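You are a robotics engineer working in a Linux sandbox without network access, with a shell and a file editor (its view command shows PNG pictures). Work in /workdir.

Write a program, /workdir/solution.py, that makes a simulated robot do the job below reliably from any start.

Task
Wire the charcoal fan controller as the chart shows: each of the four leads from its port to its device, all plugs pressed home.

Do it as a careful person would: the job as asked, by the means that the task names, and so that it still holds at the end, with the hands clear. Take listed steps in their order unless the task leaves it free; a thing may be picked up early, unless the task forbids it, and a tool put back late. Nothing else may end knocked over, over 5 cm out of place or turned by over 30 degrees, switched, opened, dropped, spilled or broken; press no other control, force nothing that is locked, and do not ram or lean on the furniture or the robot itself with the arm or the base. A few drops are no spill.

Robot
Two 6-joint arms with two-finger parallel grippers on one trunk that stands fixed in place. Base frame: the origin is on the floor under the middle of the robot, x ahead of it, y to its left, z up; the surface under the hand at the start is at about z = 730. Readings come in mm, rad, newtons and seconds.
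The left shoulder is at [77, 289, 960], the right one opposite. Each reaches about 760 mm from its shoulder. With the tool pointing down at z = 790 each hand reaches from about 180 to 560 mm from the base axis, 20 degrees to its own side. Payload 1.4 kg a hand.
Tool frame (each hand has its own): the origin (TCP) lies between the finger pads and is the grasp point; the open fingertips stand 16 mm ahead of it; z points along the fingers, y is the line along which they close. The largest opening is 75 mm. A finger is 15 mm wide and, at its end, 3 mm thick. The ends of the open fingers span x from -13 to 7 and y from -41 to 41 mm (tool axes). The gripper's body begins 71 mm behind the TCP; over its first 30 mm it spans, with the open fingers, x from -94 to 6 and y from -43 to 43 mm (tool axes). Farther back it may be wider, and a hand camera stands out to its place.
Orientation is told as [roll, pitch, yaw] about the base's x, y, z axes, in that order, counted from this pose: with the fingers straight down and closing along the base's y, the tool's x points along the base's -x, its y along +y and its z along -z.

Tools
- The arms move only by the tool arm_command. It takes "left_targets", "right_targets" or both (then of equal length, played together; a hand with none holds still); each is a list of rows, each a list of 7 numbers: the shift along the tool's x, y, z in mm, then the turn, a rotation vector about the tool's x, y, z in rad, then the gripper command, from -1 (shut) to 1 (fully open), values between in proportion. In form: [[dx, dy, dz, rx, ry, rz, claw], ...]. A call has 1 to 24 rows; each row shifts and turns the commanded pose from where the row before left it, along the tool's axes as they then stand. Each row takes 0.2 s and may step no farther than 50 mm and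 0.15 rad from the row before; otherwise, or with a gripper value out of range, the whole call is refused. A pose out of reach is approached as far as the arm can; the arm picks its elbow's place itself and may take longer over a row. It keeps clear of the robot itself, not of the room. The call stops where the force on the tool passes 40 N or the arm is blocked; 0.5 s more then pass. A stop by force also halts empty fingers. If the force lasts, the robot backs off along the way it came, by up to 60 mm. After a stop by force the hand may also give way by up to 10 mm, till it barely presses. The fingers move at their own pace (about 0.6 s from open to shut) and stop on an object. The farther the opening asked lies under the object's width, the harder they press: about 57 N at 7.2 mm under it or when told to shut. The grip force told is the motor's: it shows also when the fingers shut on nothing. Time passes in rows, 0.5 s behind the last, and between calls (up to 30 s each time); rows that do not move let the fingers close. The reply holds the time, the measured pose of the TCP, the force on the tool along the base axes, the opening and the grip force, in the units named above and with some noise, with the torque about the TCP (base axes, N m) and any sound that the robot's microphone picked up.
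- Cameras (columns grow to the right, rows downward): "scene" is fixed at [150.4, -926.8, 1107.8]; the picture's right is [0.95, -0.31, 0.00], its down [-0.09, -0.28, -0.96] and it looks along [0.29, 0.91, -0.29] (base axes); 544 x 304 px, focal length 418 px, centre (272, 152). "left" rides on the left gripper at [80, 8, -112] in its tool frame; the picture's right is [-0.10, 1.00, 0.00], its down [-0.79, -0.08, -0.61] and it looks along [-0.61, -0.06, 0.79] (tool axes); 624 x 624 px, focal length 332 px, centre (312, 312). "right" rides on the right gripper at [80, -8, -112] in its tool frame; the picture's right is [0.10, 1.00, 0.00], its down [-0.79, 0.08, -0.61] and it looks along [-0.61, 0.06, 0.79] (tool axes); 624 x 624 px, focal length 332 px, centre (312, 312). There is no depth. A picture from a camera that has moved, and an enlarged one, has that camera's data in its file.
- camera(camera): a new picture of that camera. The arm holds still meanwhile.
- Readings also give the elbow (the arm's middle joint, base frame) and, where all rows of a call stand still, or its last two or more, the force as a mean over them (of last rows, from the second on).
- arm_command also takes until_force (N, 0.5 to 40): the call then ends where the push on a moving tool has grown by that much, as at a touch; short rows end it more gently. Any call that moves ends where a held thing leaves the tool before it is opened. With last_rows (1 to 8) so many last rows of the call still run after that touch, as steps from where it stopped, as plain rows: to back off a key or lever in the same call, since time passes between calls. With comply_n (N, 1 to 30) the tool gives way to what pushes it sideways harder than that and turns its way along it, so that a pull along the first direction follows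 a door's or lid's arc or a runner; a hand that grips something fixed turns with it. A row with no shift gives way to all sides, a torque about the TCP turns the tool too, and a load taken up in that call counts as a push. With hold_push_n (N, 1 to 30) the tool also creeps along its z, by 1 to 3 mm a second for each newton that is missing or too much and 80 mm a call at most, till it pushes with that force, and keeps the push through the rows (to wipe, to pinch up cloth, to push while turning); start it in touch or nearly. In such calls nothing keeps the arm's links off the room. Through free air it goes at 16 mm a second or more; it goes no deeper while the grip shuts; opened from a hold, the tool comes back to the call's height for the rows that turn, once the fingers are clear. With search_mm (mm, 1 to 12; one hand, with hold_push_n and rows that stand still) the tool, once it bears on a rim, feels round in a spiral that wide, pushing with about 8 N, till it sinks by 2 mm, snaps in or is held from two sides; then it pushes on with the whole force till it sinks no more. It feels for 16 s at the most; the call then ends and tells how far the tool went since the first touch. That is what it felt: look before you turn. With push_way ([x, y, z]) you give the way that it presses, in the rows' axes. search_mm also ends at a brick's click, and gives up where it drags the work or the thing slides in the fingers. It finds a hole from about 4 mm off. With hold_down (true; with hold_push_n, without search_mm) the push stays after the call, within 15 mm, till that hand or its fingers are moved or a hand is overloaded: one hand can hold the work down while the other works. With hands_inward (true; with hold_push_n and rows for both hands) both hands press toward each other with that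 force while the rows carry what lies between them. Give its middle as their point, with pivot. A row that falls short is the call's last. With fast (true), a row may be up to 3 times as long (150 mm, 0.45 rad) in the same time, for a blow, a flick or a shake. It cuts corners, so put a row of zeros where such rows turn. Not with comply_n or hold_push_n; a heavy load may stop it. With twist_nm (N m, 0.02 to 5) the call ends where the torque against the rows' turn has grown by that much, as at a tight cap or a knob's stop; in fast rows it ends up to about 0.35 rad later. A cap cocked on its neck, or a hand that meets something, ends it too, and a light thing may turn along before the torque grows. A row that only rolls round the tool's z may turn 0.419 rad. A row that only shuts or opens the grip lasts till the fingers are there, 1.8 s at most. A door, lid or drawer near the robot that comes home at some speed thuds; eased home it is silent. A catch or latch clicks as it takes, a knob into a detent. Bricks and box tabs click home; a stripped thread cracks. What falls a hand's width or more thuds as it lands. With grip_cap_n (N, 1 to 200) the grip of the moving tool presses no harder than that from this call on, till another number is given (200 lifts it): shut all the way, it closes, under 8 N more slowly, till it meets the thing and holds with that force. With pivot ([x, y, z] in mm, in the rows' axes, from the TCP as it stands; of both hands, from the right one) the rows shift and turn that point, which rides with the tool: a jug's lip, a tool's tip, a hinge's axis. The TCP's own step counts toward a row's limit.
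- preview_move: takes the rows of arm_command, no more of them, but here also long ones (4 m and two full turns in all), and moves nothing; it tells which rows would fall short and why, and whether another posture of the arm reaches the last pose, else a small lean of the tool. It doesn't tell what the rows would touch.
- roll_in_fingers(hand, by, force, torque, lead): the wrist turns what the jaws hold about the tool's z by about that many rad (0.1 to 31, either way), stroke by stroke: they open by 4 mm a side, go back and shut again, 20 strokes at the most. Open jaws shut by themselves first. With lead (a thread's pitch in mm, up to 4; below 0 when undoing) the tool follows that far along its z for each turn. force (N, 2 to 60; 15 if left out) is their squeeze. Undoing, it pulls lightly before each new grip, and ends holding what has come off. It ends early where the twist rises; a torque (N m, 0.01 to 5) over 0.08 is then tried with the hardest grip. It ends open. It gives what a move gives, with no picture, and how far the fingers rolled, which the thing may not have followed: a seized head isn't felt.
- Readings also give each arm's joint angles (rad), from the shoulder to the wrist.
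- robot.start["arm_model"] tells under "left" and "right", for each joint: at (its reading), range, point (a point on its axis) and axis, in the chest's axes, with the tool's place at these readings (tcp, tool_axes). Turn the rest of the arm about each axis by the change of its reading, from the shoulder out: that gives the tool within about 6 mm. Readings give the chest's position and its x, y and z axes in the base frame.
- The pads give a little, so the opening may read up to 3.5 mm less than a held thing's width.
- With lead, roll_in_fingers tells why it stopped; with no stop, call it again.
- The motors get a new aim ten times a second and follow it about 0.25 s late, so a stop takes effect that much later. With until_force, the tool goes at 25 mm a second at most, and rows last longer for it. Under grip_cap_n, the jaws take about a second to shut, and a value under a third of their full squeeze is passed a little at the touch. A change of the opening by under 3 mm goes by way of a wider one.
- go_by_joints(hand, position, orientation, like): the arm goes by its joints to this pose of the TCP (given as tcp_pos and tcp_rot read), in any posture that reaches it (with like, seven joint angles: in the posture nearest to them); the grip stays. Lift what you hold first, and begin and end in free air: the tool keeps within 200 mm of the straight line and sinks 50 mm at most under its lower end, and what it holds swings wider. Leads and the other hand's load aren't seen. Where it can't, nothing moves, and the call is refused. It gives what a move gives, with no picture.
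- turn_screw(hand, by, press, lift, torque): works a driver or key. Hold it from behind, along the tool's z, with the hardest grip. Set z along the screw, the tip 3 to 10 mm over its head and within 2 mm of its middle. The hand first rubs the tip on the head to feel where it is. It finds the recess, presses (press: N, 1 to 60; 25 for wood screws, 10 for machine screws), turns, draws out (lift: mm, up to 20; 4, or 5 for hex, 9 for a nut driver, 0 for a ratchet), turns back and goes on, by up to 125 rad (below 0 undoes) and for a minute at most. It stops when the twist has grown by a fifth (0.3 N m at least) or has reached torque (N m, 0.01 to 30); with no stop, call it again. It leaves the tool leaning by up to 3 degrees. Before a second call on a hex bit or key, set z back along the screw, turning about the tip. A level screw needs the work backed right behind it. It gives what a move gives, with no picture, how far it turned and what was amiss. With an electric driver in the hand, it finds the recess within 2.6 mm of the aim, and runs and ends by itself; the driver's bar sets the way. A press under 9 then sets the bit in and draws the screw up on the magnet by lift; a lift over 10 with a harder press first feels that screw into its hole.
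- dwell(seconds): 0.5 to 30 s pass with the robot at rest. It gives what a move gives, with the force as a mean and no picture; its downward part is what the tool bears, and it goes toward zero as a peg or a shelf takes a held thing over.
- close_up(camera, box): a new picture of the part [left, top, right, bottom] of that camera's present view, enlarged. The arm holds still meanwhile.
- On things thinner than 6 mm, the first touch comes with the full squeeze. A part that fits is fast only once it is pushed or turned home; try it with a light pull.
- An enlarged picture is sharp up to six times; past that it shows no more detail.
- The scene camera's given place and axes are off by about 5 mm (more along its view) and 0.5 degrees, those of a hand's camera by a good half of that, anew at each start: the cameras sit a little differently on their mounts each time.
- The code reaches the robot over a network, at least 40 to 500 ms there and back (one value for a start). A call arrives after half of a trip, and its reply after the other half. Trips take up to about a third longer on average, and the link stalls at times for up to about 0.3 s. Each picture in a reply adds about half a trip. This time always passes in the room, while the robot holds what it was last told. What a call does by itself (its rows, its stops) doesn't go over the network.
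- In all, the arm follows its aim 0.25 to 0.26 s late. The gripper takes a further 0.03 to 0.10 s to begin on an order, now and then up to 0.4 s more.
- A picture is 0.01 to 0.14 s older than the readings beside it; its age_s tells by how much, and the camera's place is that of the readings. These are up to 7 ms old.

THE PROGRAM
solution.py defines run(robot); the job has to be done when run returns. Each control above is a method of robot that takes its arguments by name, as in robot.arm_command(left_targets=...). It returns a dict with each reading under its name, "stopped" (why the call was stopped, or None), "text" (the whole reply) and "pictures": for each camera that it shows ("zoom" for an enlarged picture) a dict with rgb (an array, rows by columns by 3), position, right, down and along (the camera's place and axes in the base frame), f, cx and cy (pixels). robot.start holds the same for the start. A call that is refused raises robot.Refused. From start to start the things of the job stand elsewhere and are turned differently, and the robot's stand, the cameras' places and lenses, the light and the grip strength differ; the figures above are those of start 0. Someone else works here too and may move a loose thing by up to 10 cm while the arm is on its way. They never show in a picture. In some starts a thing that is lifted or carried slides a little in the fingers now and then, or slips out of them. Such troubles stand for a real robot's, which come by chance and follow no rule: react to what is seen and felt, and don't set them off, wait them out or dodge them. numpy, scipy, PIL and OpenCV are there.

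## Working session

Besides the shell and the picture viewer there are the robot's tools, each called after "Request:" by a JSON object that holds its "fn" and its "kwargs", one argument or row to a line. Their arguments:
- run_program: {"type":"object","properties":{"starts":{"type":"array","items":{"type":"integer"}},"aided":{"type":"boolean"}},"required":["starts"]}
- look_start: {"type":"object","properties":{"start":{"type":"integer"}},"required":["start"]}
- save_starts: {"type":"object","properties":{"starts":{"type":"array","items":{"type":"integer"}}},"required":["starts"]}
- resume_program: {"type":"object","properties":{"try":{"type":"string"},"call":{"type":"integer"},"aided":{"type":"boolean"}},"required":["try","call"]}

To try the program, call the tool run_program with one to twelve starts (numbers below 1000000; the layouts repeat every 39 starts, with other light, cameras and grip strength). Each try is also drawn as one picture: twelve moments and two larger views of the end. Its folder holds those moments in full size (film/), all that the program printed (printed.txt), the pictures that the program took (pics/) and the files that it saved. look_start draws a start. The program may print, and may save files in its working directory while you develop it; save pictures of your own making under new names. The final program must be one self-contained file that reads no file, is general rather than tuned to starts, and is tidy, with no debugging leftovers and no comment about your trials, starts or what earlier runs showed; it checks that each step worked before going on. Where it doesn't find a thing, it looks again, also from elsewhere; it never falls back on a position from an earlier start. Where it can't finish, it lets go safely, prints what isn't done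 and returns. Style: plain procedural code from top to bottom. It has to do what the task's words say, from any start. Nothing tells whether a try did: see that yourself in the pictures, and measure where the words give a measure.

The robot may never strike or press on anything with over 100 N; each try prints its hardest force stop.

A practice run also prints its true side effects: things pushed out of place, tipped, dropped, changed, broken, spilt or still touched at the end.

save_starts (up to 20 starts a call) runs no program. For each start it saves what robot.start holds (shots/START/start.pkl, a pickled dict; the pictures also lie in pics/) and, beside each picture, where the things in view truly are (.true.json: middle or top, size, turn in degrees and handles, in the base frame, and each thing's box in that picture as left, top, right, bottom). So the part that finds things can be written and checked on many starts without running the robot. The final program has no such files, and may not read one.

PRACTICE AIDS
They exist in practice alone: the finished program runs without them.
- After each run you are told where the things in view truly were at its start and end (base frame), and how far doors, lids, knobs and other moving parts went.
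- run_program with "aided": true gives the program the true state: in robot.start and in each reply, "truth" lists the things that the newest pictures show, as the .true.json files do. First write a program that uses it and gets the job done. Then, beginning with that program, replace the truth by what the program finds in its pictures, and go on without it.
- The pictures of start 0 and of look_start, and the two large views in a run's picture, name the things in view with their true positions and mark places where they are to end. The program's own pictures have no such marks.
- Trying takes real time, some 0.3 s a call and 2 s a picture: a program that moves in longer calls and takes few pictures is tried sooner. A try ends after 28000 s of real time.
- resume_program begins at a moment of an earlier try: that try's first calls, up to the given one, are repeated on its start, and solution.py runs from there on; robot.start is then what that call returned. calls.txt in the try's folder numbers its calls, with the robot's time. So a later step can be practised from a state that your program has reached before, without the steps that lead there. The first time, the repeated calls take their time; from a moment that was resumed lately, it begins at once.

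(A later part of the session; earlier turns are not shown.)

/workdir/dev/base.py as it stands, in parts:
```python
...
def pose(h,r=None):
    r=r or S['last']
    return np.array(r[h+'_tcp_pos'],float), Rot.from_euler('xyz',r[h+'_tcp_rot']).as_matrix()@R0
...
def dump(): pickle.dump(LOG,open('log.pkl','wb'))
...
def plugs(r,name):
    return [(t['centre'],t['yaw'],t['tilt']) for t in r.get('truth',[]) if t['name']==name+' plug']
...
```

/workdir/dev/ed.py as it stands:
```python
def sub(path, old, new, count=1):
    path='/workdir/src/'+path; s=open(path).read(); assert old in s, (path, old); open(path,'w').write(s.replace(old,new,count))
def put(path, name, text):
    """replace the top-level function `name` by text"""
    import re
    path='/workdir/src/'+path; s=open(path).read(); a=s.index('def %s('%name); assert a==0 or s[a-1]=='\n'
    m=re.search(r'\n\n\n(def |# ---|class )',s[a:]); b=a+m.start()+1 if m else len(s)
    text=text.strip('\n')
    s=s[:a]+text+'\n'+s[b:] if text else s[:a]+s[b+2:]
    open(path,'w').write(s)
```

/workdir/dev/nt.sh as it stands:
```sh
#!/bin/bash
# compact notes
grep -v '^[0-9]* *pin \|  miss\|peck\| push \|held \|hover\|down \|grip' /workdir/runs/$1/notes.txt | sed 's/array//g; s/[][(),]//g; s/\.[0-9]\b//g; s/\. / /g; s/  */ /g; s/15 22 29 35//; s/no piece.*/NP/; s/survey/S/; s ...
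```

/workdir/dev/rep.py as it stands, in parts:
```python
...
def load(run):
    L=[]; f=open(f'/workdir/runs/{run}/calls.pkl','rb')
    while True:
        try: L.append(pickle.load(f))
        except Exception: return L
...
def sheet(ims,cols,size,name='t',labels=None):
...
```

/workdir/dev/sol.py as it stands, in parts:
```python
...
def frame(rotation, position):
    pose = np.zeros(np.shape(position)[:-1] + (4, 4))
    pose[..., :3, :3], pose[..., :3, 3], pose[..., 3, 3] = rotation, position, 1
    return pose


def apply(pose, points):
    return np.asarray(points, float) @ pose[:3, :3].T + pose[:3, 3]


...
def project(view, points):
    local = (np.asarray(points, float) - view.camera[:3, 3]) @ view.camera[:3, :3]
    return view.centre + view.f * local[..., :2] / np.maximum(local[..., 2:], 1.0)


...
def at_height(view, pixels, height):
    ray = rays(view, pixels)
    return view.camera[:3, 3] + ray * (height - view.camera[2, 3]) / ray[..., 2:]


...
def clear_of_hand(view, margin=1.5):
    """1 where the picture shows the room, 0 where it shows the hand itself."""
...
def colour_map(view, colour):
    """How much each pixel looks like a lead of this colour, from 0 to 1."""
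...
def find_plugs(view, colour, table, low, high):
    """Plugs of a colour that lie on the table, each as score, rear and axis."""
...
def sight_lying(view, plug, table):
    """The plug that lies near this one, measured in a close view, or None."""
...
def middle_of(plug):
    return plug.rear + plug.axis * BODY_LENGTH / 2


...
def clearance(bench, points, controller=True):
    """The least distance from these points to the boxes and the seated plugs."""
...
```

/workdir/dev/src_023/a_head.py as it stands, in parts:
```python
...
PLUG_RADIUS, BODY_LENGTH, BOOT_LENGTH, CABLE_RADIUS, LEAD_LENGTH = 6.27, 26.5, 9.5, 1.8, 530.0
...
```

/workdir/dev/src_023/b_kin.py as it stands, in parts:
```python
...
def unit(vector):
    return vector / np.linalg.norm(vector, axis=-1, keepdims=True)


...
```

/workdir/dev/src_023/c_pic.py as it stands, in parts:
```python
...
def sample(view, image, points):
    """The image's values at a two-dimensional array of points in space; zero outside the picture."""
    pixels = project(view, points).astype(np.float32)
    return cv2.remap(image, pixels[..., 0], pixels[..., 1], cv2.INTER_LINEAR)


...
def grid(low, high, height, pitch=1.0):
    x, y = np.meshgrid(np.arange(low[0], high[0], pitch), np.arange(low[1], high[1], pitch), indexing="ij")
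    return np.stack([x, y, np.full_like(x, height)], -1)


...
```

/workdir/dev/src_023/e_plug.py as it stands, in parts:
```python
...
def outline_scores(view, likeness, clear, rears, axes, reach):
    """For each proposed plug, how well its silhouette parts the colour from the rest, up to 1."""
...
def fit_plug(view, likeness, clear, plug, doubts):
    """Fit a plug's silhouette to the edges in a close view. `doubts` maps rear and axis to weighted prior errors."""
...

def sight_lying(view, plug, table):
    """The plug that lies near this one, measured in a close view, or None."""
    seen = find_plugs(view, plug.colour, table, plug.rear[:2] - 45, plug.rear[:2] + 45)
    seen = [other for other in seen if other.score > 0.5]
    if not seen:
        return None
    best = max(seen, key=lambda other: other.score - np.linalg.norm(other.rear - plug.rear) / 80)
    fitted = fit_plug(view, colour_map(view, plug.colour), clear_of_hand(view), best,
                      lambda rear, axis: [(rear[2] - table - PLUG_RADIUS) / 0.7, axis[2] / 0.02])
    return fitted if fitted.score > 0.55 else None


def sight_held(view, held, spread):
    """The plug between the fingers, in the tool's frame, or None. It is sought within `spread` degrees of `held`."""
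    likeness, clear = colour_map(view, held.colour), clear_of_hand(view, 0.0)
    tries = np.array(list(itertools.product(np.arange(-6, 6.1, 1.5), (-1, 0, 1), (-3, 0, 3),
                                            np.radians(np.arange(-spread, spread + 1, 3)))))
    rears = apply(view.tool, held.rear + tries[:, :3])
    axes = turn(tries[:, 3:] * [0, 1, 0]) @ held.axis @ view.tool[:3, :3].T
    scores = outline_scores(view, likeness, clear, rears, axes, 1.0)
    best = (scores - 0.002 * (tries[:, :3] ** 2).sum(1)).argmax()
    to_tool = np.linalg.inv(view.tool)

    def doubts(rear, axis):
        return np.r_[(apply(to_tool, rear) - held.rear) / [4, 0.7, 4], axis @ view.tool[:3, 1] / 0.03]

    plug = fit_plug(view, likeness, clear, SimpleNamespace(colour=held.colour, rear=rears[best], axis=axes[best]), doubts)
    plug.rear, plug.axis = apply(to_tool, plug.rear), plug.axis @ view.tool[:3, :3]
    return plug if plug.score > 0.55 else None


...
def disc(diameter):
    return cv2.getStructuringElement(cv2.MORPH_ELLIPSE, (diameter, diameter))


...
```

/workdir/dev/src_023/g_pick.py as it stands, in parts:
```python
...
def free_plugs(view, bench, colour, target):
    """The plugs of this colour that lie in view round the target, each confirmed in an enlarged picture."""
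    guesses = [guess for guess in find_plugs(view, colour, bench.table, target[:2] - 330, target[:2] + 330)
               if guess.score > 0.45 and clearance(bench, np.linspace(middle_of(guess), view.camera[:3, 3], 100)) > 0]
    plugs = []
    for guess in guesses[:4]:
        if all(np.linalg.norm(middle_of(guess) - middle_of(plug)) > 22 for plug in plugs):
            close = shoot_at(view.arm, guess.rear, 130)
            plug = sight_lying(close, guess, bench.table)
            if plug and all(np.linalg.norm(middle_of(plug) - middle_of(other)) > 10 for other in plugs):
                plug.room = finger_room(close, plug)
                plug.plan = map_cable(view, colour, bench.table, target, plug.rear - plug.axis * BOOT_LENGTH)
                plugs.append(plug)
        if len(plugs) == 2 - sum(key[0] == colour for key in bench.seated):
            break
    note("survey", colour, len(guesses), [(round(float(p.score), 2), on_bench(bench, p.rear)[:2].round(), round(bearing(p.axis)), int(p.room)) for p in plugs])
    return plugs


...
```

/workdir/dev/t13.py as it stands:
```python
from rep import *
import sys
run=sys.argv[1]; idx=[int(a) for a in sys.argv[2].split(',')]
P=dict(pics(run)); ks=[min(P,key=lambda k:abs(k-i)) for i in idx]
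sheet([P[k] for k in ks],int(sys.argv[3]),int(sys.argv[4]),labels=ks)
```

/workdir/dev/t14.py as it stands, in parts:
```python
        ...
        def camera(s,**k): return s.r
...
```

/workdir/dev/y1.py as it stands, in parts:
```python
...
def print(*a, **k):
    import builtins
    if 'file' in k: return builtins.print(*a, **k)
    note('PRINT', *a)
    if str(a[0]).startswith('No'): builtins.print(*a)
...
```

```bash
cd /workdir/dev; cat > t21.py <<'E'
# build a compact data set of views of lying plugs (truth in the calibrated frame)
from rep import *
import glob
out=[]
for f in sorted(glob.glob('/workdir/runs/023_*/views.pkl'))+sys.argv[1:]:
    run=f.split('/')[-2]; arms,bench,cal,V=pickle.load(open(f,'rb'))
    o=bench.pose[:3,3]; true=np.array([285+50*round((o[0]-285)/50),-80+50*round((o[1]+80)/50),730]); T=bench.pose@frame(np.eye(3),-true)
    seen=[]
    for v in V:
        if v.opening<14: continue
        v.plugs=[]
        for t in v.truth:
            if t['name'].endswith(' plug'):
                p=SimpleNamespace(colour=t['name'].split()[0],centre=apply(T,t['centre']),tilt=t['tilt'],yaw=t['yaw'],z=t['centre'][2])
                px=project(v,p.centre); m=25*v.f/np.linalg.norm(p.centre-v.camera[:3,3])
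                p.px=px; p.inview=(px>m).all() and (px<624-m).all() and clear_of_hand(v,8)[int(px[1]),int(px[0])]>0
                v.plugs.append(p)
        L=[p for p in v.plugs if p.inview and p.z<765]
        key=np.r_[v.camera[:3,3]/15,v.f/200,np.sum([p.centre for p in L],0)/10] if L else None
        if L and not any(np.abs(key-k).max()<1 for k in seen): seen.append(key); v.run=run; v.bench=bench; v.truth=None; out.append(v)
    print(run,len(seen),end='; ')
    del V
pickle.dump(out,open('/workdir/dev/lying.pkl','wb'))
E
cat > t22.py <<'E'
# recall of lying plugs
from rep import *
import sol,copy
sol.note=lambda *a:None
D=pickle.load(open('lying.pkl','rb')); cols=sys.argv[1].split(','); kind=sys.argv[2]; ims=[];lab=[]; n=0; fp=0; nv=0; sc=[]
for k,v in enumerate(D):
    if v.kind!=kind: continue
    for c in cols:
        P=[p for p in v.plugs if p.colour==c and p.inview and p.z<765]
        if not P: continue
        w=copy.copy(v); w.rgb=v.rgb.astype(np.float32); b=v.bench
        if kind=='camera':
            tgt=at_height(w,[312,160],730)
            G=[g for g in find_plugs(w,c,b.table,tgt[:2]-330,tgt[:2]+330) if g.score>float(sys.argv[3]) and clearance(b,np.linspace(middle_of(g),v.camera[:3,3],100))>0]
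            nv+=1; fp+=sum(all(np.linalg.norm(project(v,middle_of(g))-p.px)>22 for p in v.plugs if p.colour==c) for g in G)
        for p in P:
            if kind=='camera':
                if np.abs(p.centre-tgt)[:2].max()>300 or clearance(b,np.linspace(p.centre,v.camera[:3,3],100))<=0: continue
                ok=any(np.linalg.norm(project(v,middle_of(g))-p.px)<16 for g in G[:5])
            else:
                g=sight_lying(w,SimpleNamespace(colour=c,rear=p.centre),b.table); ok=g is not None and np.linalg.norm((middle_of(g)-p.centre)[:2])<14
                if ok: sc.append(g.score)
            n+=1
            if not ok:
                m=40*v.f/np.linalg.norm(p.centre-v.camera[:3,3]); M=np.array([[100/m,0,100-p.px[0]*100/m],[0,100/m,100-p.px[1]*100/m]])
                ims.append(np.vstack([cv2.warpAffine(w.rgb,M,(200,200)),np.dstack([cv2.warpAffine(colour_map(w,c)*255,M,(200,200))]*3)])); lab.append('%d t%d z%d'%(k,p.tilt,p.z-730))
print(n,'plugs, missed',len(ims),'false per view',fp/max(nv,1),np.percentile(sc,[5,25,50])*100 if sc else '')
s=max(1,len(ims)//30+(len(ims)%30>0))
if ims: sheet(ims[::s],10,320,labels=lab[::s])
E
export OMP_NUM_THREADS=1; python t21.py; ls -la lying.pkl; time python t22.py black close_up
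```

```text
023_start0 28; 023_start1 34; 023_start13 40; 023_start17 69; 023_start18 49; 023_start23 28; 023_start25 54; 023_start35 34; 023_start36 31; 023_start38 38; 023_start6 37; 023_start8 29; -rw-r--r-- 1 agent agent 551269816 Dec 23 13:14 lying.pkl
102 plugs, missed 17 false per view 0.0 [61.5 69.2 78.8]
real	0m28.284s
user	0m25.630s
sys	0m1.928s
```

View /workdir/view/t.png

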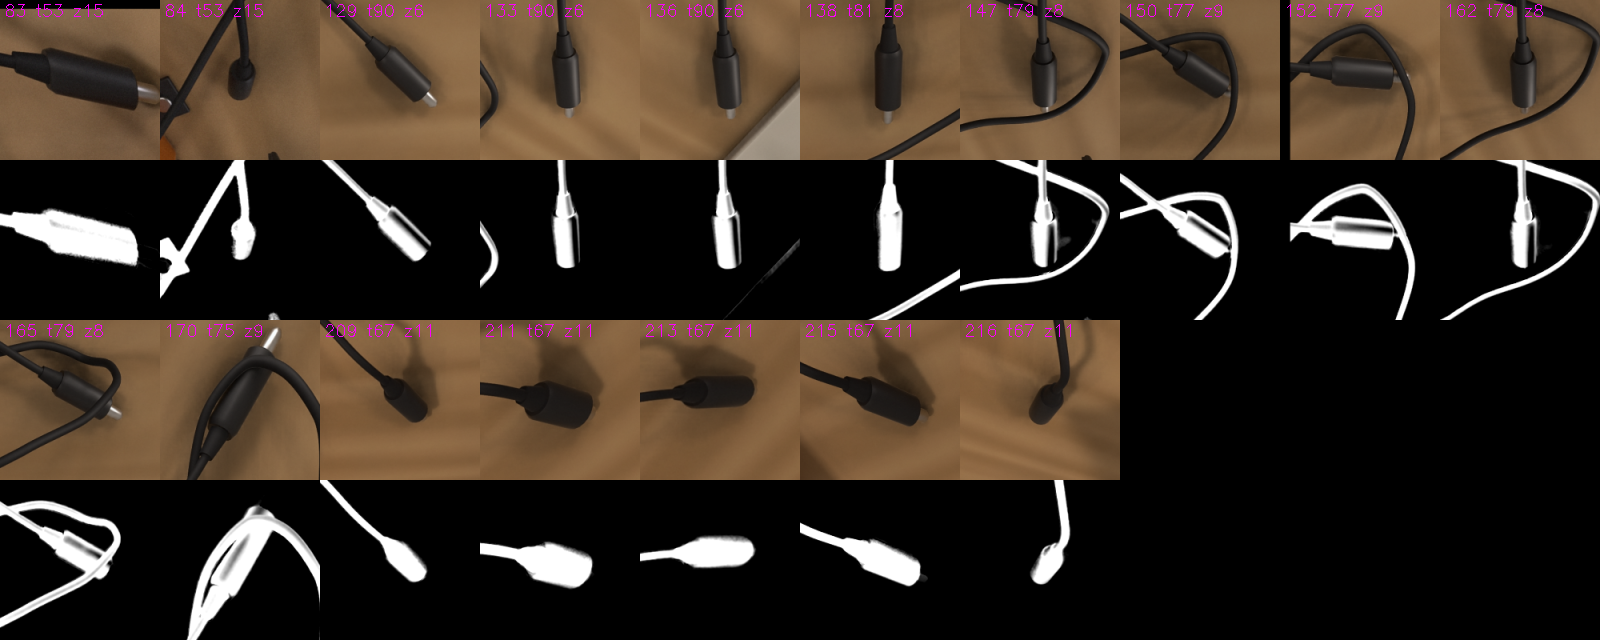

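```bash
cd /workdir/dev; cat > t23.py <<'E'
from rep import *
D=pickle.load(open('lying.pkl','rb'))
np.set_printoptions(precision=2)
R={}
for v in D:
    if v.kind!='close_up': continue
    W=np.median(v.arm.whites,0); rgb=(cv2.GaussianBlur(v.rgb.astype(np.float32),(0,0),1.2)+2)/W
    for p in v.plugs:
        if p.inview and p.z<740 and p.colour in('black','yellow'):
            w=__import__('copy').copy(v); w.rgb=v.rgb.astype(np.float32)
            g=sight_lying(w,SimpleNamespace(colour=p.colour,rear=p.centre),v.bench.table)
            if g is None: continue
            side=unit(np.cross(g.axis,unit(g.rear-v.camera[:3,3])))
            pts=g.rear+g.axis*np.linspace(4,22,10)[:,None,None]+side*np.linspace(-5.5,5.5,23)[:,None]
            a=sample(w,rgb.astype(np.float32),pts).reshape(-1,3)
            pts=g.rear+g.axis*np.linspace(4,22,10)[:,None,None]+side*np.r_[-14:-7.5:.5,7.5:14:.5][:,None]
            b=sample(w,rgb.astype(np.float32),pts).reshape(-1,3)
            R.setdefault((p.colour,v.run[9:]),[]).append((a,b))
for k in sorted(R):
    a,b=[np.concatenate([x[i] for x in R[k]]) for i in (0,1)]
    def f(x):
        t=x/x.sum(1,keepdims=True)
        return (np.percentile(x[:,0],[5,50,95,99.5]),np.percentile(t[:,0]-t[:,2],[5,50,95])) if k[0]=='black' else (np.percentile(t[:,1]-t[:,2],[5,50,95]),np.percentile(t[:,1],[5,50,95]))
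    print(k,*f(a),'| wood',*f(b))
E
OMP_NUM_THREADS=1 python t23.py
```

```text
('black', '0') [0.19 0.25 0.39 0.49] [-0.04 -0.02  0.1 ] | wood [0.57 0.72 0.87 0.93] [0.13 0.14 0.16]
('black', '1') [0.22 0.26 0.35 0.45] [-0.08 -0.03  0.05] | wood [0.5  0.72 0.89 0.97] [0.13 0.14 0.16]
('black', '13') [0.18 0.23 0.35 0.42] [-0.04 -0.01  0.09] | wood [0.43 0.63 0.77 0.86] [0.14 0.16 0.18]
('black', '17') [0.22 0.27 0.54 0.66] [-0.02 -0.01  0.07] | wood [0.4  0.61 0.82 0.9 ] [0.15 0.16 0.18]
('black', '18') [0.11 0.2  0.32 0.43] [-0.02 -0.    0.1 ] | wood [0.4  0.61 0.76 0.81] [0.14 0.16 0.18]
('black', '23') [0.21 0.25 0.39 0.44] [-0.03 -0.    0.09] | wood [0.5  0.65 0.8  0.88] [0.16 0.18 0.19]
('black', '25') [0.18 0.25 0.34 0.5 ] [-0.04 -0.01  0.11] | wood [0.46 0.67 0.81 0.89] [0.14 0.15 0.16]
('black', '35') [0.2  0.26 0.38 0.5 ] [-0.04 -0.03  0.06] | wood [0.51 0.7  0.89 0.95] [0.12 0.14 0.15]
('black', '36') [0.19 0.24 0.32 0.39] [-0.02 -0.    0.12] | wood [0.56 0.71 0.81 0.84] [0.15 0.16 0.17]
('black', '38') [0.21 0.28 0.45 0.58] [-0.03 -0.01  0.06] | wood [0.22 0.67 0.83 0.88] [-0.4   0.15  0.17]
('black', '6') [0.22 0.27 0.38 0.47] [-0.04 -0.03  0.09] | wood [0.57 0.72 0.91 0.99] [0.13 0.14 0.16]
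('black', '8') [0.14 0.22 0.36 0.42] [-0.04  0.    0.16] | wood [0.41 0.6  0.73 0.8 ] [0.15 0.17 0.18]
('yellow', '0') [0.27 0.3  0.34] [0.4  0.4  0.41] | wood [0.05 0.1  0.1 ] [0.34 0.34 0.34]
('yellow', '1') [0.25 0.31 0.35] [0.39 0.4  0.41] | wood [0.09 0.1  0.11] [0.34 0.34 0.34]
('yellow', '13') [0.27 0.3  0.34] [0.39 0.4  0.41] | wood [0.09 0.1  0.11] [0.34 0.34 0.34]
('yellow', '17') [0.23 0.29 0.33] [0.39 0.4  0.41] | wood [0.09 0.1  0.12] [0.34 0.34 0.34]
('yellow', '18') [0.27 0.31 0.35] [0.4  0.41 0.42] | wood [0.09 0.09 0.11] [0.34 0.35 0.35]
('yellow', '23') [0.24 0.33 0.37] [0.4  0.42 0.43] | wood [0.09 0.1  0.11] [0.34 0.35 0.35]
('yellow', '25') [0.27 0.32 0.36] [0.4  0.42 0.43] | wood [0.09 0.1  0.23] [0.35 0.35 0.39]
('yellow', '35') [0.27 0.3  0.32] [0.4  0.41 0.42] | wood [0.09 0.1  0.11] [0.34 0.34 0.35]
('yellow', '36') [0.26 0.31 0.36] [0.4  0.41 0.42] | wood [0.09 0.1  0.12] [0.34 0.34 0.35]
('yellow', '38') [0.26 0.31 0.35] [0.39 0.41 0.42] | wood [0.08 0.1  0.11] [0.34 0.34 0.34]
('yellow', '6') [0.23 0.3  0.33] [0.39 0.41 0.41] | wood [0.07 0.08 0.1 ] [0.33 0.34 0.34]
('yellow', '8') [0.23 0.3  0.37] [0.39 0.41 0.43] | wood [0.08 0.1  0.11] [0.34 0.34 0.35]
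```

```bash
cd /workdir/dev; cat > e1.py <<'E'
from ed import *
put('e_plug.py','colour_map','''
def colour_map(view, colour, on_wood=True):
    """How much each pixel looks like a lead of this colour, from 0 to 1."""
    wide = view.f < 600
    rgb = (cv2.GaussianBlur(view.rgb, (0, 0), 0.6 if wide else 1.2) + 2) / np.median(view.arm.whites, 0)
    red, green, blue = np.moveaxis(rgb / rgb.sum(-1, keepdims=True), -1, 0)
    if colour == "red":
        likeness = np.minimum(0.33 - green, red - 0.40) / 0.13
    elif colour == "yellow":
        likeness = np.minimum((green - blue - 0.13) / 0.15, (green - 0.34) / 0.04)
    elif colour == "blue":
        likeness = (blue - red) / 0.25
    elif wide:      # thin black things blur into the table, so they are judged against what is round them
        ground = cv2.medianBlur(view.rgb.astype(np.uint8), 45) / np.median(view.arm.whites, 0)
        darker = 1 - rgb / (ground + 0.02)
        likeness = np.minimum.reduce([(darker[..., 0] - 0.14) / 0.42, (darker[..., 2] + 0.04) / 0.15,
                                      (green - 0.28) / 0.03])
    else:
        likeness = np.minimum((0.58 - rgb[..., 0]) / 0.28, (0.15 - np.abs(red - blue)) / 0.09)
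    if colour == "black" and on_wood:       # the sheen on a black plug is grey, which wood is not
        likeness = np.maximum(likeness, np.minimum.reduce([(0.82 - rgb[..., 0]) / 0.2, (0.115 - np.abs(red - blue)) / 0.06,
                                                           (green - 0.29) / 0.03]))
    return np.clip(likeness, 0, 1).astype(np.float32)
''')
put('e_plug.py','find_plugs','''
def resting_height(pitch):
    """How high the middle of a plug's rear is when the plug rests on its nose at this pitch in radians."""
    return PLUG_RADIUS * np.cos(pitch) + BODY_LENGTH * np.maximum(np.sin(pitch), 0) + 12 * np.maximum(pitch - 0.33, 0)


def find_plugs(view, colour, table, centre, reach, pitches=(0,)):
    """Plugs of a colour that rest on the table within reach of a place, the best first, each as score, rear and axis."""
    likeness, clear = colour_map(view, colour), clear_of_hand(view)
    points = grid(centre[:2] - reach, centre[:2] + reach, table + PLUG_RADIUS, 1.5)
    own = cv2.morphologyEx((sample(view, likeness * clear, points) > 0.5).astype(np.uint8), cv2.MORPH_CLOSE, disc(3))
    depth = 1.5 * cv2.distanceTransform(own, cv2.DIST_L2, 5)
    widest = cv2.dilate(depth, np.ones((5, 5), np.uint8))
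    middles = points[(depth > 4.4) & (depth > widest - 1.6) & (cv2.dilate(depth, np.ones((13, 13), np.uint8)) < 13)]
    if not len(middles):
        return []
    index, heading, pitch = np.array(list(itertools.product(range(len(middles)), range(0, 360, 8), pitches))).T
    heading, pitch = np.radians(heading), np.radians(pitch)
    axes = np.c_[np.cos(heading) * np.cos(pitch), np.sin(heading) * np.cos(pitch), -np.sin(pitch)]
    heights = table + resting_height(pitch) + axes[:, 2] * BODY_LENGTH / 2
    rears = at_height(view, project(view, middles[index]), heights[:, None]) - axes * BODY_LENGTH / 2
    scores, plugs = outline_scores(view, likeness, clear, rears, axes, 1.9) - 0.05 * pitch, []
    while scores.max() > 0.35:
        best = scores.argmax()
        plugs.append(SimpleNamespace(colour=colour, score=scores[best], rear=rears[best], axis=axes[best]))
        scores[(np.linalg.norm(middles - middles[index[best]], axis=1) < 11)[index]] = 0
    return plugs
''')
put('e_plug.py','sight_lying','''
def sight_lying(view, plug, table):
    """The plug that rests near this one, flat or propped up by a cable, measured in a close view; or None."""
    likeness, clear, fits = colour_map(view, plug.colour), clear_of_hand(view), []

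    def flat(rear, axis):
        return [(rear[2] - table - PLUG_RADIUS) / 0.7, axis[2] / 0.02]

    def propped(rear, axis):
        return [(rear[2] - table - resting_height(-np.arcsin(axis[2]))) / 1.0, axis[2] / 0.3]

    for pitches, doubts, handicap in (((0,), flat, 0), ((8, 16, 26, 38), propped, 0.08)):
        seen = find_plugs(view, plug.colour, table, plug.rear, 45, pitches)
        if seen and all(score < 0.9 for score, _ in fits):
            best = max(seen, key=lambda other: other.score - np.linalg.norm(other.rear - plug.rear) / 80)
            fitted = fit_plug(view, likeness, clear, best, doubts)
            fits += [(fitted.score - handicap, fitted)] if best.score > 0.45 else []
    score, fitted = max(fits, key=lambda fit: fit[0], default=(0, None))
    return fitted if score > 0.55 else None
''')
sub('e_plug.py','likeness, clear = colour_map(view, held.colour), clear_of_hand(view, 0.0)','likeness, clear = colour_map(view, held.colour, False), clear_of_hand(view, 0.0)')
sub('g_pick.py','find_plugs(view, colour, bench.table, target[:2] - 330, target[:2] + 330)','find_plugs(view, colour, bench.table, target, 330)')
E
python e1.py; ../build.sh y1; sed -i 's/tgt\[:2\]-330,tgt\[:2\]+330/tgt,330/' t22.py; sed -i 's/if ok: sc.append(g.score)/if ok: sc.append(g.score); PT.append((90-p.tilt,np.degrees(-np.arcsin(g.axis[2])),g.score))/; s/^D=/PT=[]; D=/' t22.py; cat >> t22.py <<'E'
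if PT:
    PT=np.array(PT); f=np.abs(PT[:,0])<3; print('flat: pitch err',np.percentile(PT[f,1],[0,5,50,95,100]),'others',np.round(PT[~f][:,:2]).astype(int).tolist())
E
export OMP_NUM_THREADS=1; time python t22.py black,red,yellow,blue close_up; cp ../view/t.png ../view/t2.png; time python t22.py black,red,yellow,blue camera 0.45
```

```text
331 plugs, missed 10 false per view 0.0 [ 65.4  90.4 100. ]
flat: pitch err [-3.1 -0.9  1.5  3.5  4.9] others [[37, 1], [15, 4], [16, 3], [16, 17], [9, 11], [9, 10], [8, 11], [11, 2], [11, 6], [13, 2], [13, -1], [9, 3], [9, 5], [11, 0], [11, 10], [11, 17], [11, 14], [11, 2], [23, 24], [23, 25], [23, 24], [30, 2], [18, 13], [27, 2], [33, 2], [34, -1], [18, 19]]
330 plugs, missed 11 false per view 0.7769230769230769 
real	2m29.724s
user	2m16.190s
sys	0m15.196s

real	0m59.467s
user	0m56.396s
sys	0m5.435s
```

View /workdir/view/t2.png

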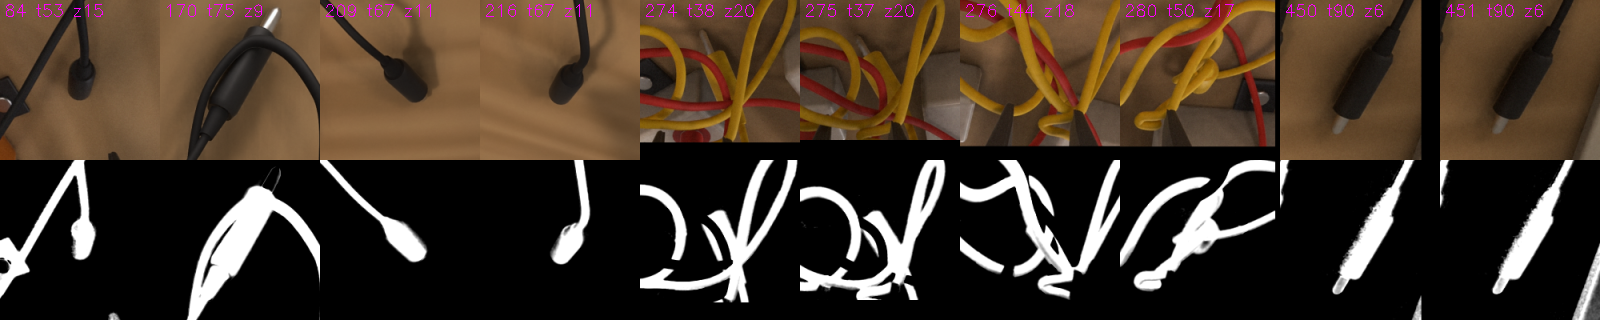

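View /workdir/view/t.png

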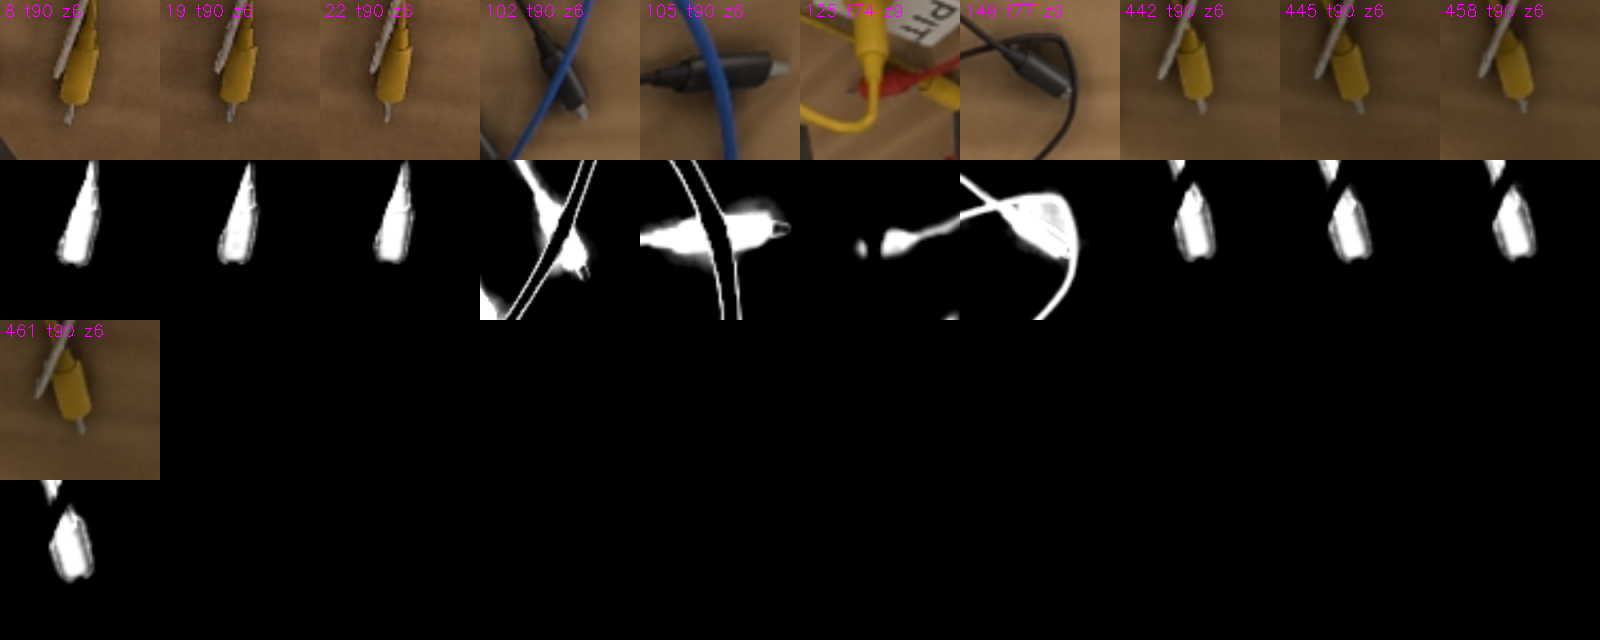

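```bash
cd /workdir/dev; ls ../shots | wc -l; cat > t24.py <<'E'
import json,glob,numpy as np
for s in range(39):
    T={}
    for f in glob.glob(f'/workdir/shots/{s}/**/*.true.json',recursive=True):
        d=json.load(open(f)); d=d if isinstance(d,list) else d.get('things',d)
        for t in d:
            c=t.get('centre') or t.get('middle') or t.get('top')
            if c: T[(t['name'],tuple(np.round(c[:2])))]=t
    if s==0: print(sorted({k[0] for k in T}))
    ctl=[k[1] for k in T if 'controller' in k[0] and 'chart' not in k[0]][0]; o=np.array([285+50*round((ctl[0]-28-285)/50),-80+50*round((ctl[1]+80)/50)])
    print(s,o,' '.join(c[:3]+' '+' '.join('%d,%d'%tuple(np.array(k[1])-o) for k in T if k[0]==c+' plug') for c in('blue','black','yellow','red')))
E
python t24.py
```

```text
40
['black lead', 'black plug', 'blue lead', 'blue plug', 'red lead', 'red plug', 'wiring chart', 'yellow lead', 'yellow plug']Traceback (most recent call last):
  File "/workdir/dev/t24.py", line 10, in <module>
    ctl=[k[1] for k in T if 'controller' in k[0] and 'chart' not in k[0]][0]; o=np.array([285+50*round((ctl[0]-28-285)/50),-80+50*round((ctl[1]+80)/50)])
        ~~~~~~~~~~~~~~~~~~~~~~~~~~~~~~~~~~~~~~~~~~~~~~~~~~~~~~~~~~~~~~~~~^^^
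IndexError: list index out of range
```

```bash
cd /workdir/dev; python - <<'E'
import re
s=open('t24.py').read()
s=s.replace("ctl=[k[1] for k in T if 'controller' in k[0] and 'chart' not in k[0]][0]; o=np.array([285+50*round((ctl[0]-28-285)/50),-80+50*round((ctl[1]+80)/50)])","ctl=[k[1] for k in T if 'chart' in k[0]][0]; o=np.array(ctl)-OFF if s else np.array([0,0]); OFF=np.array(ctl)-B0 if s==0 else OFF; o=(np.array(ctl)-OFF).astype(int)")
s=s.replace("for s in range(39)","import pickle,sol\nB0=np.round((pickle.load(open('/workdir/runs/023_start0/views.pkl','rb'))[1].pose[:2,3]-[285,-80])/50)*50+[285,-80]\nfor s in range(39)").replace("    if s==0: print(sorted({k[0] for k in T}))\n","")
open('t24.py','w').write(s)
E
python t24.py
```

```text
0 [285 -30] blu 239,353 242,305 bla 213,440 191,397 yel 247,-146 253,-194 red 246,-362 235,-409Traceback (most recent call last):
  File "/workdir/dev/t24.py", line 11, in <module>
    ctl=[k[1] for k in T if 'chart' in k[0]][0]; o=np.array(ctl)-OFF if s else np.array([0,0]); OFF=np.array(ctl)-B0 if s==0 else OFF; o=(np.array(ctl)-OFF).astype(int)
        ~~~~~~~~~~~~~~~~~~~~~~~~~~~~~~~~~~~~^^^
IndexError: list index out of range
```

```bash
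cd /workdir/dev; python - <<'E'
s=open('t24.py').read()
s=s.replace("    ctl=[","    if not any('chart' in k[0] for k in T): print(s,'-'); continue\n    ctl=[")
open('t24.py','w').write(s)
E
python t24.py
```

```text
0 [285 -30] blu 239,353 242,305 bla 213,440 191,397 yel 247,-146 253,-194 red 246,-362 235,-409
1 -
2 -
3 -
4 -
5 -
6 [274  45] blu 207,219 207,171 bla 392,191 367,150 yel 214,-390 218,-437 red 361,-390 359,-438
7 -
8 -
9 -
10 -
11 -
12 -
13 -
14 -
15 -
16 -
17 -
18 -
19 -
20 -
21 -
22 -
23 -
24 -
25 [344 208] blu  bla 231,311 227,263 yel 267,-329 292,-371 red 224,-458 219,-506
26 -
27 [262  88] blu 219,171 208,124 bla 296,288 325,249 yel 175,-376 182,-423 red 
28 -
29 [335  70] blu 166,201 143,159 bla  yel 234,-249 232,-297 red 286,-446 257,-485
30 -
31 -
32 -
33 -
34 -
35 -
36 -
37 -
38 -
```

```bash
cd /workdir/dev; awk '$1>=388 && $1<=447' ../runs/023_start38/notes.txt | sed 's/array//g; s/[][(),]//g; s/  */ /g' | tr '\n' '|' | cut -c1-1800; echo; grep -c . ../runs/023_start1/notes.txt; for s in 18 8 23 1; do echo "## $s"; ./nt.sh 023_start$s | grep 'PRINT\|False\|not seen\|NP' | cut -c1-700; done; OMP_NUM_THREADS=1 python t13.py 023_start38 388,394,404,408,412,420,424,428,436,440,444,446 6 260
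```

```text
388 room 60.0 tilt 15 179.1 -257.8 5.3|393 down 0.2 -0.2 1.5 1.0 0.5|401 grip 6.2 58. -83. 36. -75 22|404 push 2.3 8.9 -0.6 -0.1 8.9 20 0.73|406 push 2.9 7.1 -2.5 0. 10.6 29 0.62|409 held -2.9 0.1 10.6 32 0.7|411 held -1.7 -0.5 6. 91 0.68|413 held None|417 grip 6.9 58. -83. 36. -75 25|420 push 2.3 7.2 -5.2 0.3 13.9 37 0.66|423 held -4.7 0.2 13.2 36 0.71|425 held None|427 held -1.5 -0.6 4.8 42 0.57|431 grip 6.4 58. -83. 36. -75 28|434 push 2.3 8.1 -3.5 0.1 11.2 35 0.69|436 push 2.9 8.0 -3.5 0.1 11.2 34 0.71|438 push 3.5 7.7 -3.5 0.1 11.8 34 0.76|440 push 4.1 6.3 -4.8 0.3 13.3 39 0.76|443 held -4.6 0.2 12.7 40 0.71|445 held None|447 held 0.4 -1.2 1.5 43 0.64|447 PRINT right hand plug_in: the plug did not swing round as it should|

199
## 18
89 == 'red' 'device' 34  t 135 | 93 S red 3 1 135 -332 -38 46 1 114 -382 -28 44 | 95 room 45.75 tilt 15 133 -333 4 | 124 PRINT right hand plug_in: a pose is out of reach
358 == 'yellow' 'port' 22  t 514 | 361 S yellow 3 1 170 -207 -20 10 | 361 F 94 -173 1 -29 30 69 0 to 140 -295 | 363 NP | 363 F 84 -167 1 -30 20 78 0 to 140 -295 | 365 NP | 365 F 75 -162 1 -31 20 87 0 to 140 -295 | 367 NP | 367 F 40 -138 1 -36 10 120 0 to 140 -295 | 369 NP | 369 F 47 -144 1 -35 10 120 0 to 140 -295 | 371 NP | 371 F 56 -150 1 -34 10 120 0 to 140 -295 | 373 NP | 376 S yellow 3 1 170 -207 -20 10 | 376 F 93 -173 1 -29 30 69 0 to 140 -295 | 378 NP | 378 F 84 -168 1 -30 30 78 0 to 140 -295 | 380 NP | 380 F 76 -162 1 -32 20 87 0 to 140 -295 | 382 NP | 382 F 42 -140 1 -36 10 120 0 to 140 -295 | 384 NP | 384 F 49 -145 1 -34 10 120 0 to 140 -295 | 386 NP | 386 F 58 -151 1 -34 10 120 0 
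549 == 'black' 'port' 22  t 781 | 552 S black 1  | 557 S black 3  | 560 S black 1  | 566 S black 4  | 569 S black 1  | 575 S black 5  | 575 F 191 268 1 35 30 120 -0 to 140 345 | 584 pinched 5 | 592 S black 1 0.62 38 345 2 10 | 592 PRINT left hand plug_in: no plug could be taken
## 8
175 == 'blue' 'device' 22  t 280 | 180 S blue 4 1 284 271 19 13 | 180 F 248 257 1 18 30 30 -0 to 140 295 | 189 pinched 2 | 198 S blue 4 0.98 209 307 12 60 1 175 277 44 15 | 200 room 56.25 tilt 22 209 304 7  | 232 home 2 None False 1 | 244 home 5 19 snap True 9
387 == 'blue' 'port' 22  t 389 | 390 S blue 3 1 179 272 45 60 | 392 room 59.25 tilt 15 179 273 | 442 home 4 22 False | 453 home 0 None False -0 | 463 home 0 None False 0 | 473 home 1 None False 0 | 483 home 0 None False -0 | 502 home 5 26 False 8 | 512 home 1 None False 1 | 534 home 4 26 snap True 7
## 23
294 == 'yellow' 'port' 22  t 383 | 297 S yellow 2 1 120 -280 -25 54 | 299 room 57.75 tilt 15 118 -277 5  | 341 home 9 16 False 8 | 351 home 9 16 False 8 | 361 home 9 16 False 8 | 371 home 8 16 False 7 | 381 home 9 16 False 8 | 390 home 9 16 False 8 | 408 home 5 22 snap True 14
412 == 'blue' 'port' 22  t 317 | 415 S blue 2 0.98 143 227 36 18 | 415 F 51 118 1 -70 20 129 78 to 140 395 | 417 NP | 417 F 53 113 1 -67 30 120 0 to 180 295 | 426 pinched 0 | 430 S blue 3 1 143 231 37 19 | 430 F 50 120 1 -68 20 130 78 to 140 395 | 432 NP | 432 F 55 109 1 -64 30 141 78 to 140 395 | 441 pinched 0 | 442 F 59 144 1 33 10 120 -0 to 180 320 | 451 pinched 2 | 459 S blue 3 1 104 221 -65 34 | 459 F 73 288 1 -62 10 60 0 to 140 270 | 468 pinched 2 | 476 S blue 2 1 134 255 -70 48 | 478 room 60 tilt 15 133 252 7  | 518 home 4 26 snap True 8
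## 1
424 == 'yellow' 'port' 22  t 542 | 427 S yellow 2 1 218 -240 -17 60 | 429 room 57.75 tilt 15 218 -237 | 461 home -1 None False -1 | 469 home 0 None False -0 | 479 home 1 None False 0 | 488 !! : row 2 row 2: the arm would meet the robot's body; short by 8 mm and 0.017 rad | 489 PRINT right hand plug_in: a move was out of reach
494 == 'yellow' 'port' 22  t 627 | 497 S yellow 2 0.98 226 -220 -40 60 | 499 room 60 tilt 15 226 -219 | 546 home 0 None False -0 | 556 home 0 None False -0 | 565 home 0 None False -0 | 580 home 3 26 snap True 16 | 584 real 1960
```

View /workdir/view/t.png

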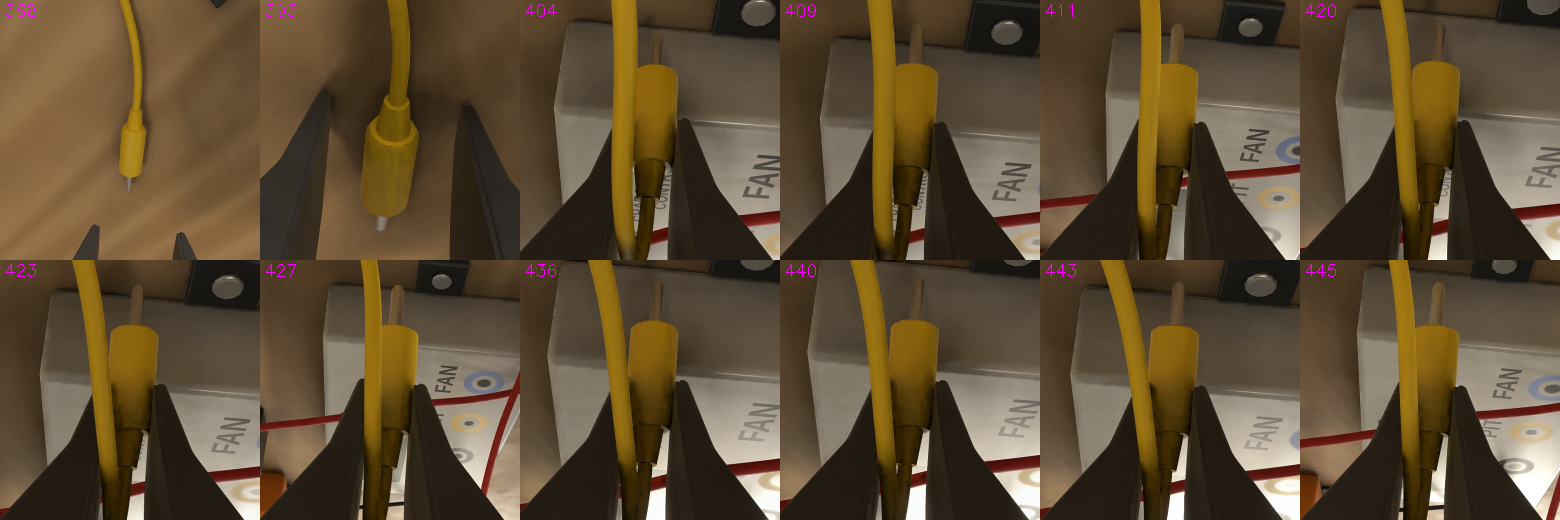

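```bash
cd /workdir/dev; f(){ awk -v a=$2 -v b=$3 '$1>=a && $1<=b' ../runs/023_start$1/notes.txt | sed 's/array//g; s/[][(),]//g; s/  */ /g' | tr '\n' '|' | sed 's/|\([0-9]* peck\)/\n\1/g'; echo; echo; }; f 1 448 580; f 8 425 534;  OMP_NUM_THREADS=1 python t13.py 023_start1 454,459,462,467,477,538,544,547,554,563,571,575 6 260; cp ../view/t.png ../view/t2.png; OMP_NUM_THREADS=1 python t13.py 023_start8 433,438,443,451,461,471,481,492,497,503,510,528 6 260; python -c "
import cv2,numpy as np;cv2.imwrite('../view/t.png',np.vstack([cv2.imread('../view/t2.png'),cv2.imread('../view/t.png')]))"
```

```text
449 pin -0.2 0.1 2.2 19 0.91|452 pin -1.4 0.2 4.7 20 0.74|452 hover 25 1.4 1.1 -1.7 3.8 2.1 -4.3
458 peck -0.9 0.3 1.7|459 pin -0.4 -0.1 5. 17 0.59|459 miss 1.4 -0.1 2.7 True|461 home -1.3 None False -1.8|462 pin -1.9 0.3 4.6 22 0.69|462 miss 0.9 -0.3 2.9 True
466 peck 0.9 0.2 0.5|467 pin -3.4 0.4 8.4 20 0.58|467 miss 1.2 -0.2 3.2 True|469 home 0.1 None False -0.4|470 pin 0.5 -0.3 4.7 13 0.57|470 miss 1.4 -0.2 3.1 True
476 peck -0.1 0.3 0.1|477 pin -4.2 0.4 6.5 26 0.74|477 miss -0.7 -0.5 2.4 True|479 home 1.0 None False 0.4|480 pin -4.3 0.6 6.2 28 0.67|480 miss -1.2 -0.7 3.0 True
486 peck 2.3 0.7 -2. |487 pin -0.5 0.1 5.4 15 0.7|487 miss -0.8 0. 0.4 True|488 !! : row 2 row 2: the arm would meet the robot's body; short by 8.0 mm and 0.017 rad|489 PRINT right hand plug_in: a move was out of reach|494 == 'yellow' 'port' 22 15 22 29 35 t 627.5|497 survey yellow 2 0.98 226. -220. -40 60|499 room 60.0 tilt 15 226.1 -219.3 6.8|506 down -0.2 -1.4 -0.9 0.92 -0.3|514 grip 6.3 58. -83. 36. -75 22|517 push 2.3 10.8 -1.2 0.4 4.8 12 0.91|519 push 2.9 9.8 -2.3 0.5 4.7 18 0.86|521 push 3.5 8.6 -2.5 0.7 5.2 21 0.83|524 held -3.6 0.5 6.4 24 0.91|526 pin -4.2 0.6 6.7 26 0.88|529 pin -8.4 2.3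 15.6 26 0.84|529 hover 75 -0. 1.6 -1.1 0.4 1.9 -1.2
535 peck -1.4 1.3 -3.7|536 pin -3.1 0.6 8. 19 0.79|536 miss -9.2 0.3 -4.9 False
543 peck 0. -0.4 0.2|544 pin -5. 0.8 6.9 28 0.6|544 miss -0.1 -2.5 -5.2 True|546 home 0.8 None False -0.2|547 pin -7.7 1.5 13.6 27 0.76|547 miss -0.4 -2. -3.7 True
553 peck -1.3 -0.4 0.5|554 pin -4.8 1.4 14.4 15 0.59|554 miss -1.6 -2.4 -3.7 True|556 home 0.4 None False -0.4|557 pin -6.6 1.6 15.3 20 0.57|557 miss -1.6 -2.6 -3.6 True
562 peck -0.7 -0.8 0.2|563 pin -7.9 2.3 18. 20 0.58|563 miss -0.9 -2.2 -3.8 True|565 home 0.5 None False -0.3|566 pin -6.6 1.8 12.9 23 0.67|566 miss 0.2 -2.6 -3.7 True
572 peck 1. -0.2 0.2|573 pin -9.9 2.4 18.1 27 0.68|573 miss 0.1 -2. -7.1 True|580 home 3.9 26 snap True 16.5|

425 pin -5.8 0.1 9.2 30 0.89|425 hover 0 3.8 -0.9 -3.4 6.7 0.8 -5.5
431 peck 1.2 -0.7 4. |432 pin -6.4 0.1 10.1 31 1.0|432 miss 7.7 0.6 4.7 True
437 peck -0.8 -0.8 -0.3|438 pin -5.9 0.1 9.3 30 0.73|438 miss 0.1 -1.5 5.0 False|442 home 4.9 22 False 6.4|443 pin -6. 0.1 9.5 30 0.92|443 miss -8.9 -1.1 -1.5 False
450 peck -6.1 0.8 0.8|451 pin -5.9 0.1 9.4 31 0.89|451 miss -5.1 0.6 -0.3 False|453 home 0.7 None False -0.5|454 pin -6.4 0.1 10.1 32 0.86|454 miss -6.6 0.6 -1.5 False
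460 peck -5.4 0.4 0.2|461 pin -6.3 0.1 9.8 32 0.86|461 miss -5.6 0.5 -1.0 False|463 home 0.4 None False 0.1|464 pin -6.3 0.1 9.8 32 0.86|464 miss -5.4 0.2 -1.0 False
470 peck -4.2 0.3 -0.2|471 pin -6.4 0.1 10. 32 0.89|471 miss -4.9 0.3 -1.0 False|473 home 1.0 None False 0.1|474 pin -6.4 0.1 10. 33 0.89|474 miss -5.2 0.3 -1.2 False
480 peck -4. 0.4 0.4|481 pin -6.4 0.1 9.9 33 0.89|481 miss -4.2 0.1 -0.7 False|483 home 0.5 None False -0.3|484 pin -6.2 0.1 9.6 33 0.92|484 miss -3.7 -0. -0.3 False|486 pin -6. 0.2 10.2 31 0.85|489 pin -4.7 0.2 8.8 28 0.97|489 hover -25 None 1. -1.4 -0.7
495 peck 1. 1.6 -1.6|496 pin -5.7 0.2 9. 32 0.78|496 miss -2.5 1.6 -1.1 False|502 home 5.9 26 False 8.9|503 pin -5.7 0.2 8.7 33 0.64|503 miss -11.4 2.8 -7.4 False
509 peck -0.1 1.5 2.8|510 pin None|510 miss -2.5 2.2 0.6 True|512 home 1.6 None False 1.9|513 pin None|513 miss -5. 0.7 -1.8 True
519 peck 0.1 -0.4 2.4|520 pin -4.4 0.5 9.7 26 0.78|520 miss 6. -1.4 -0.8 False
526 peck 0.8 0.4 -0.1|527 pin -6.6 0.1 10.1 33 0.67|527 miss -2.1 0.8 -0.7 False|534 home 4.1 26 snap True 7.5|
```

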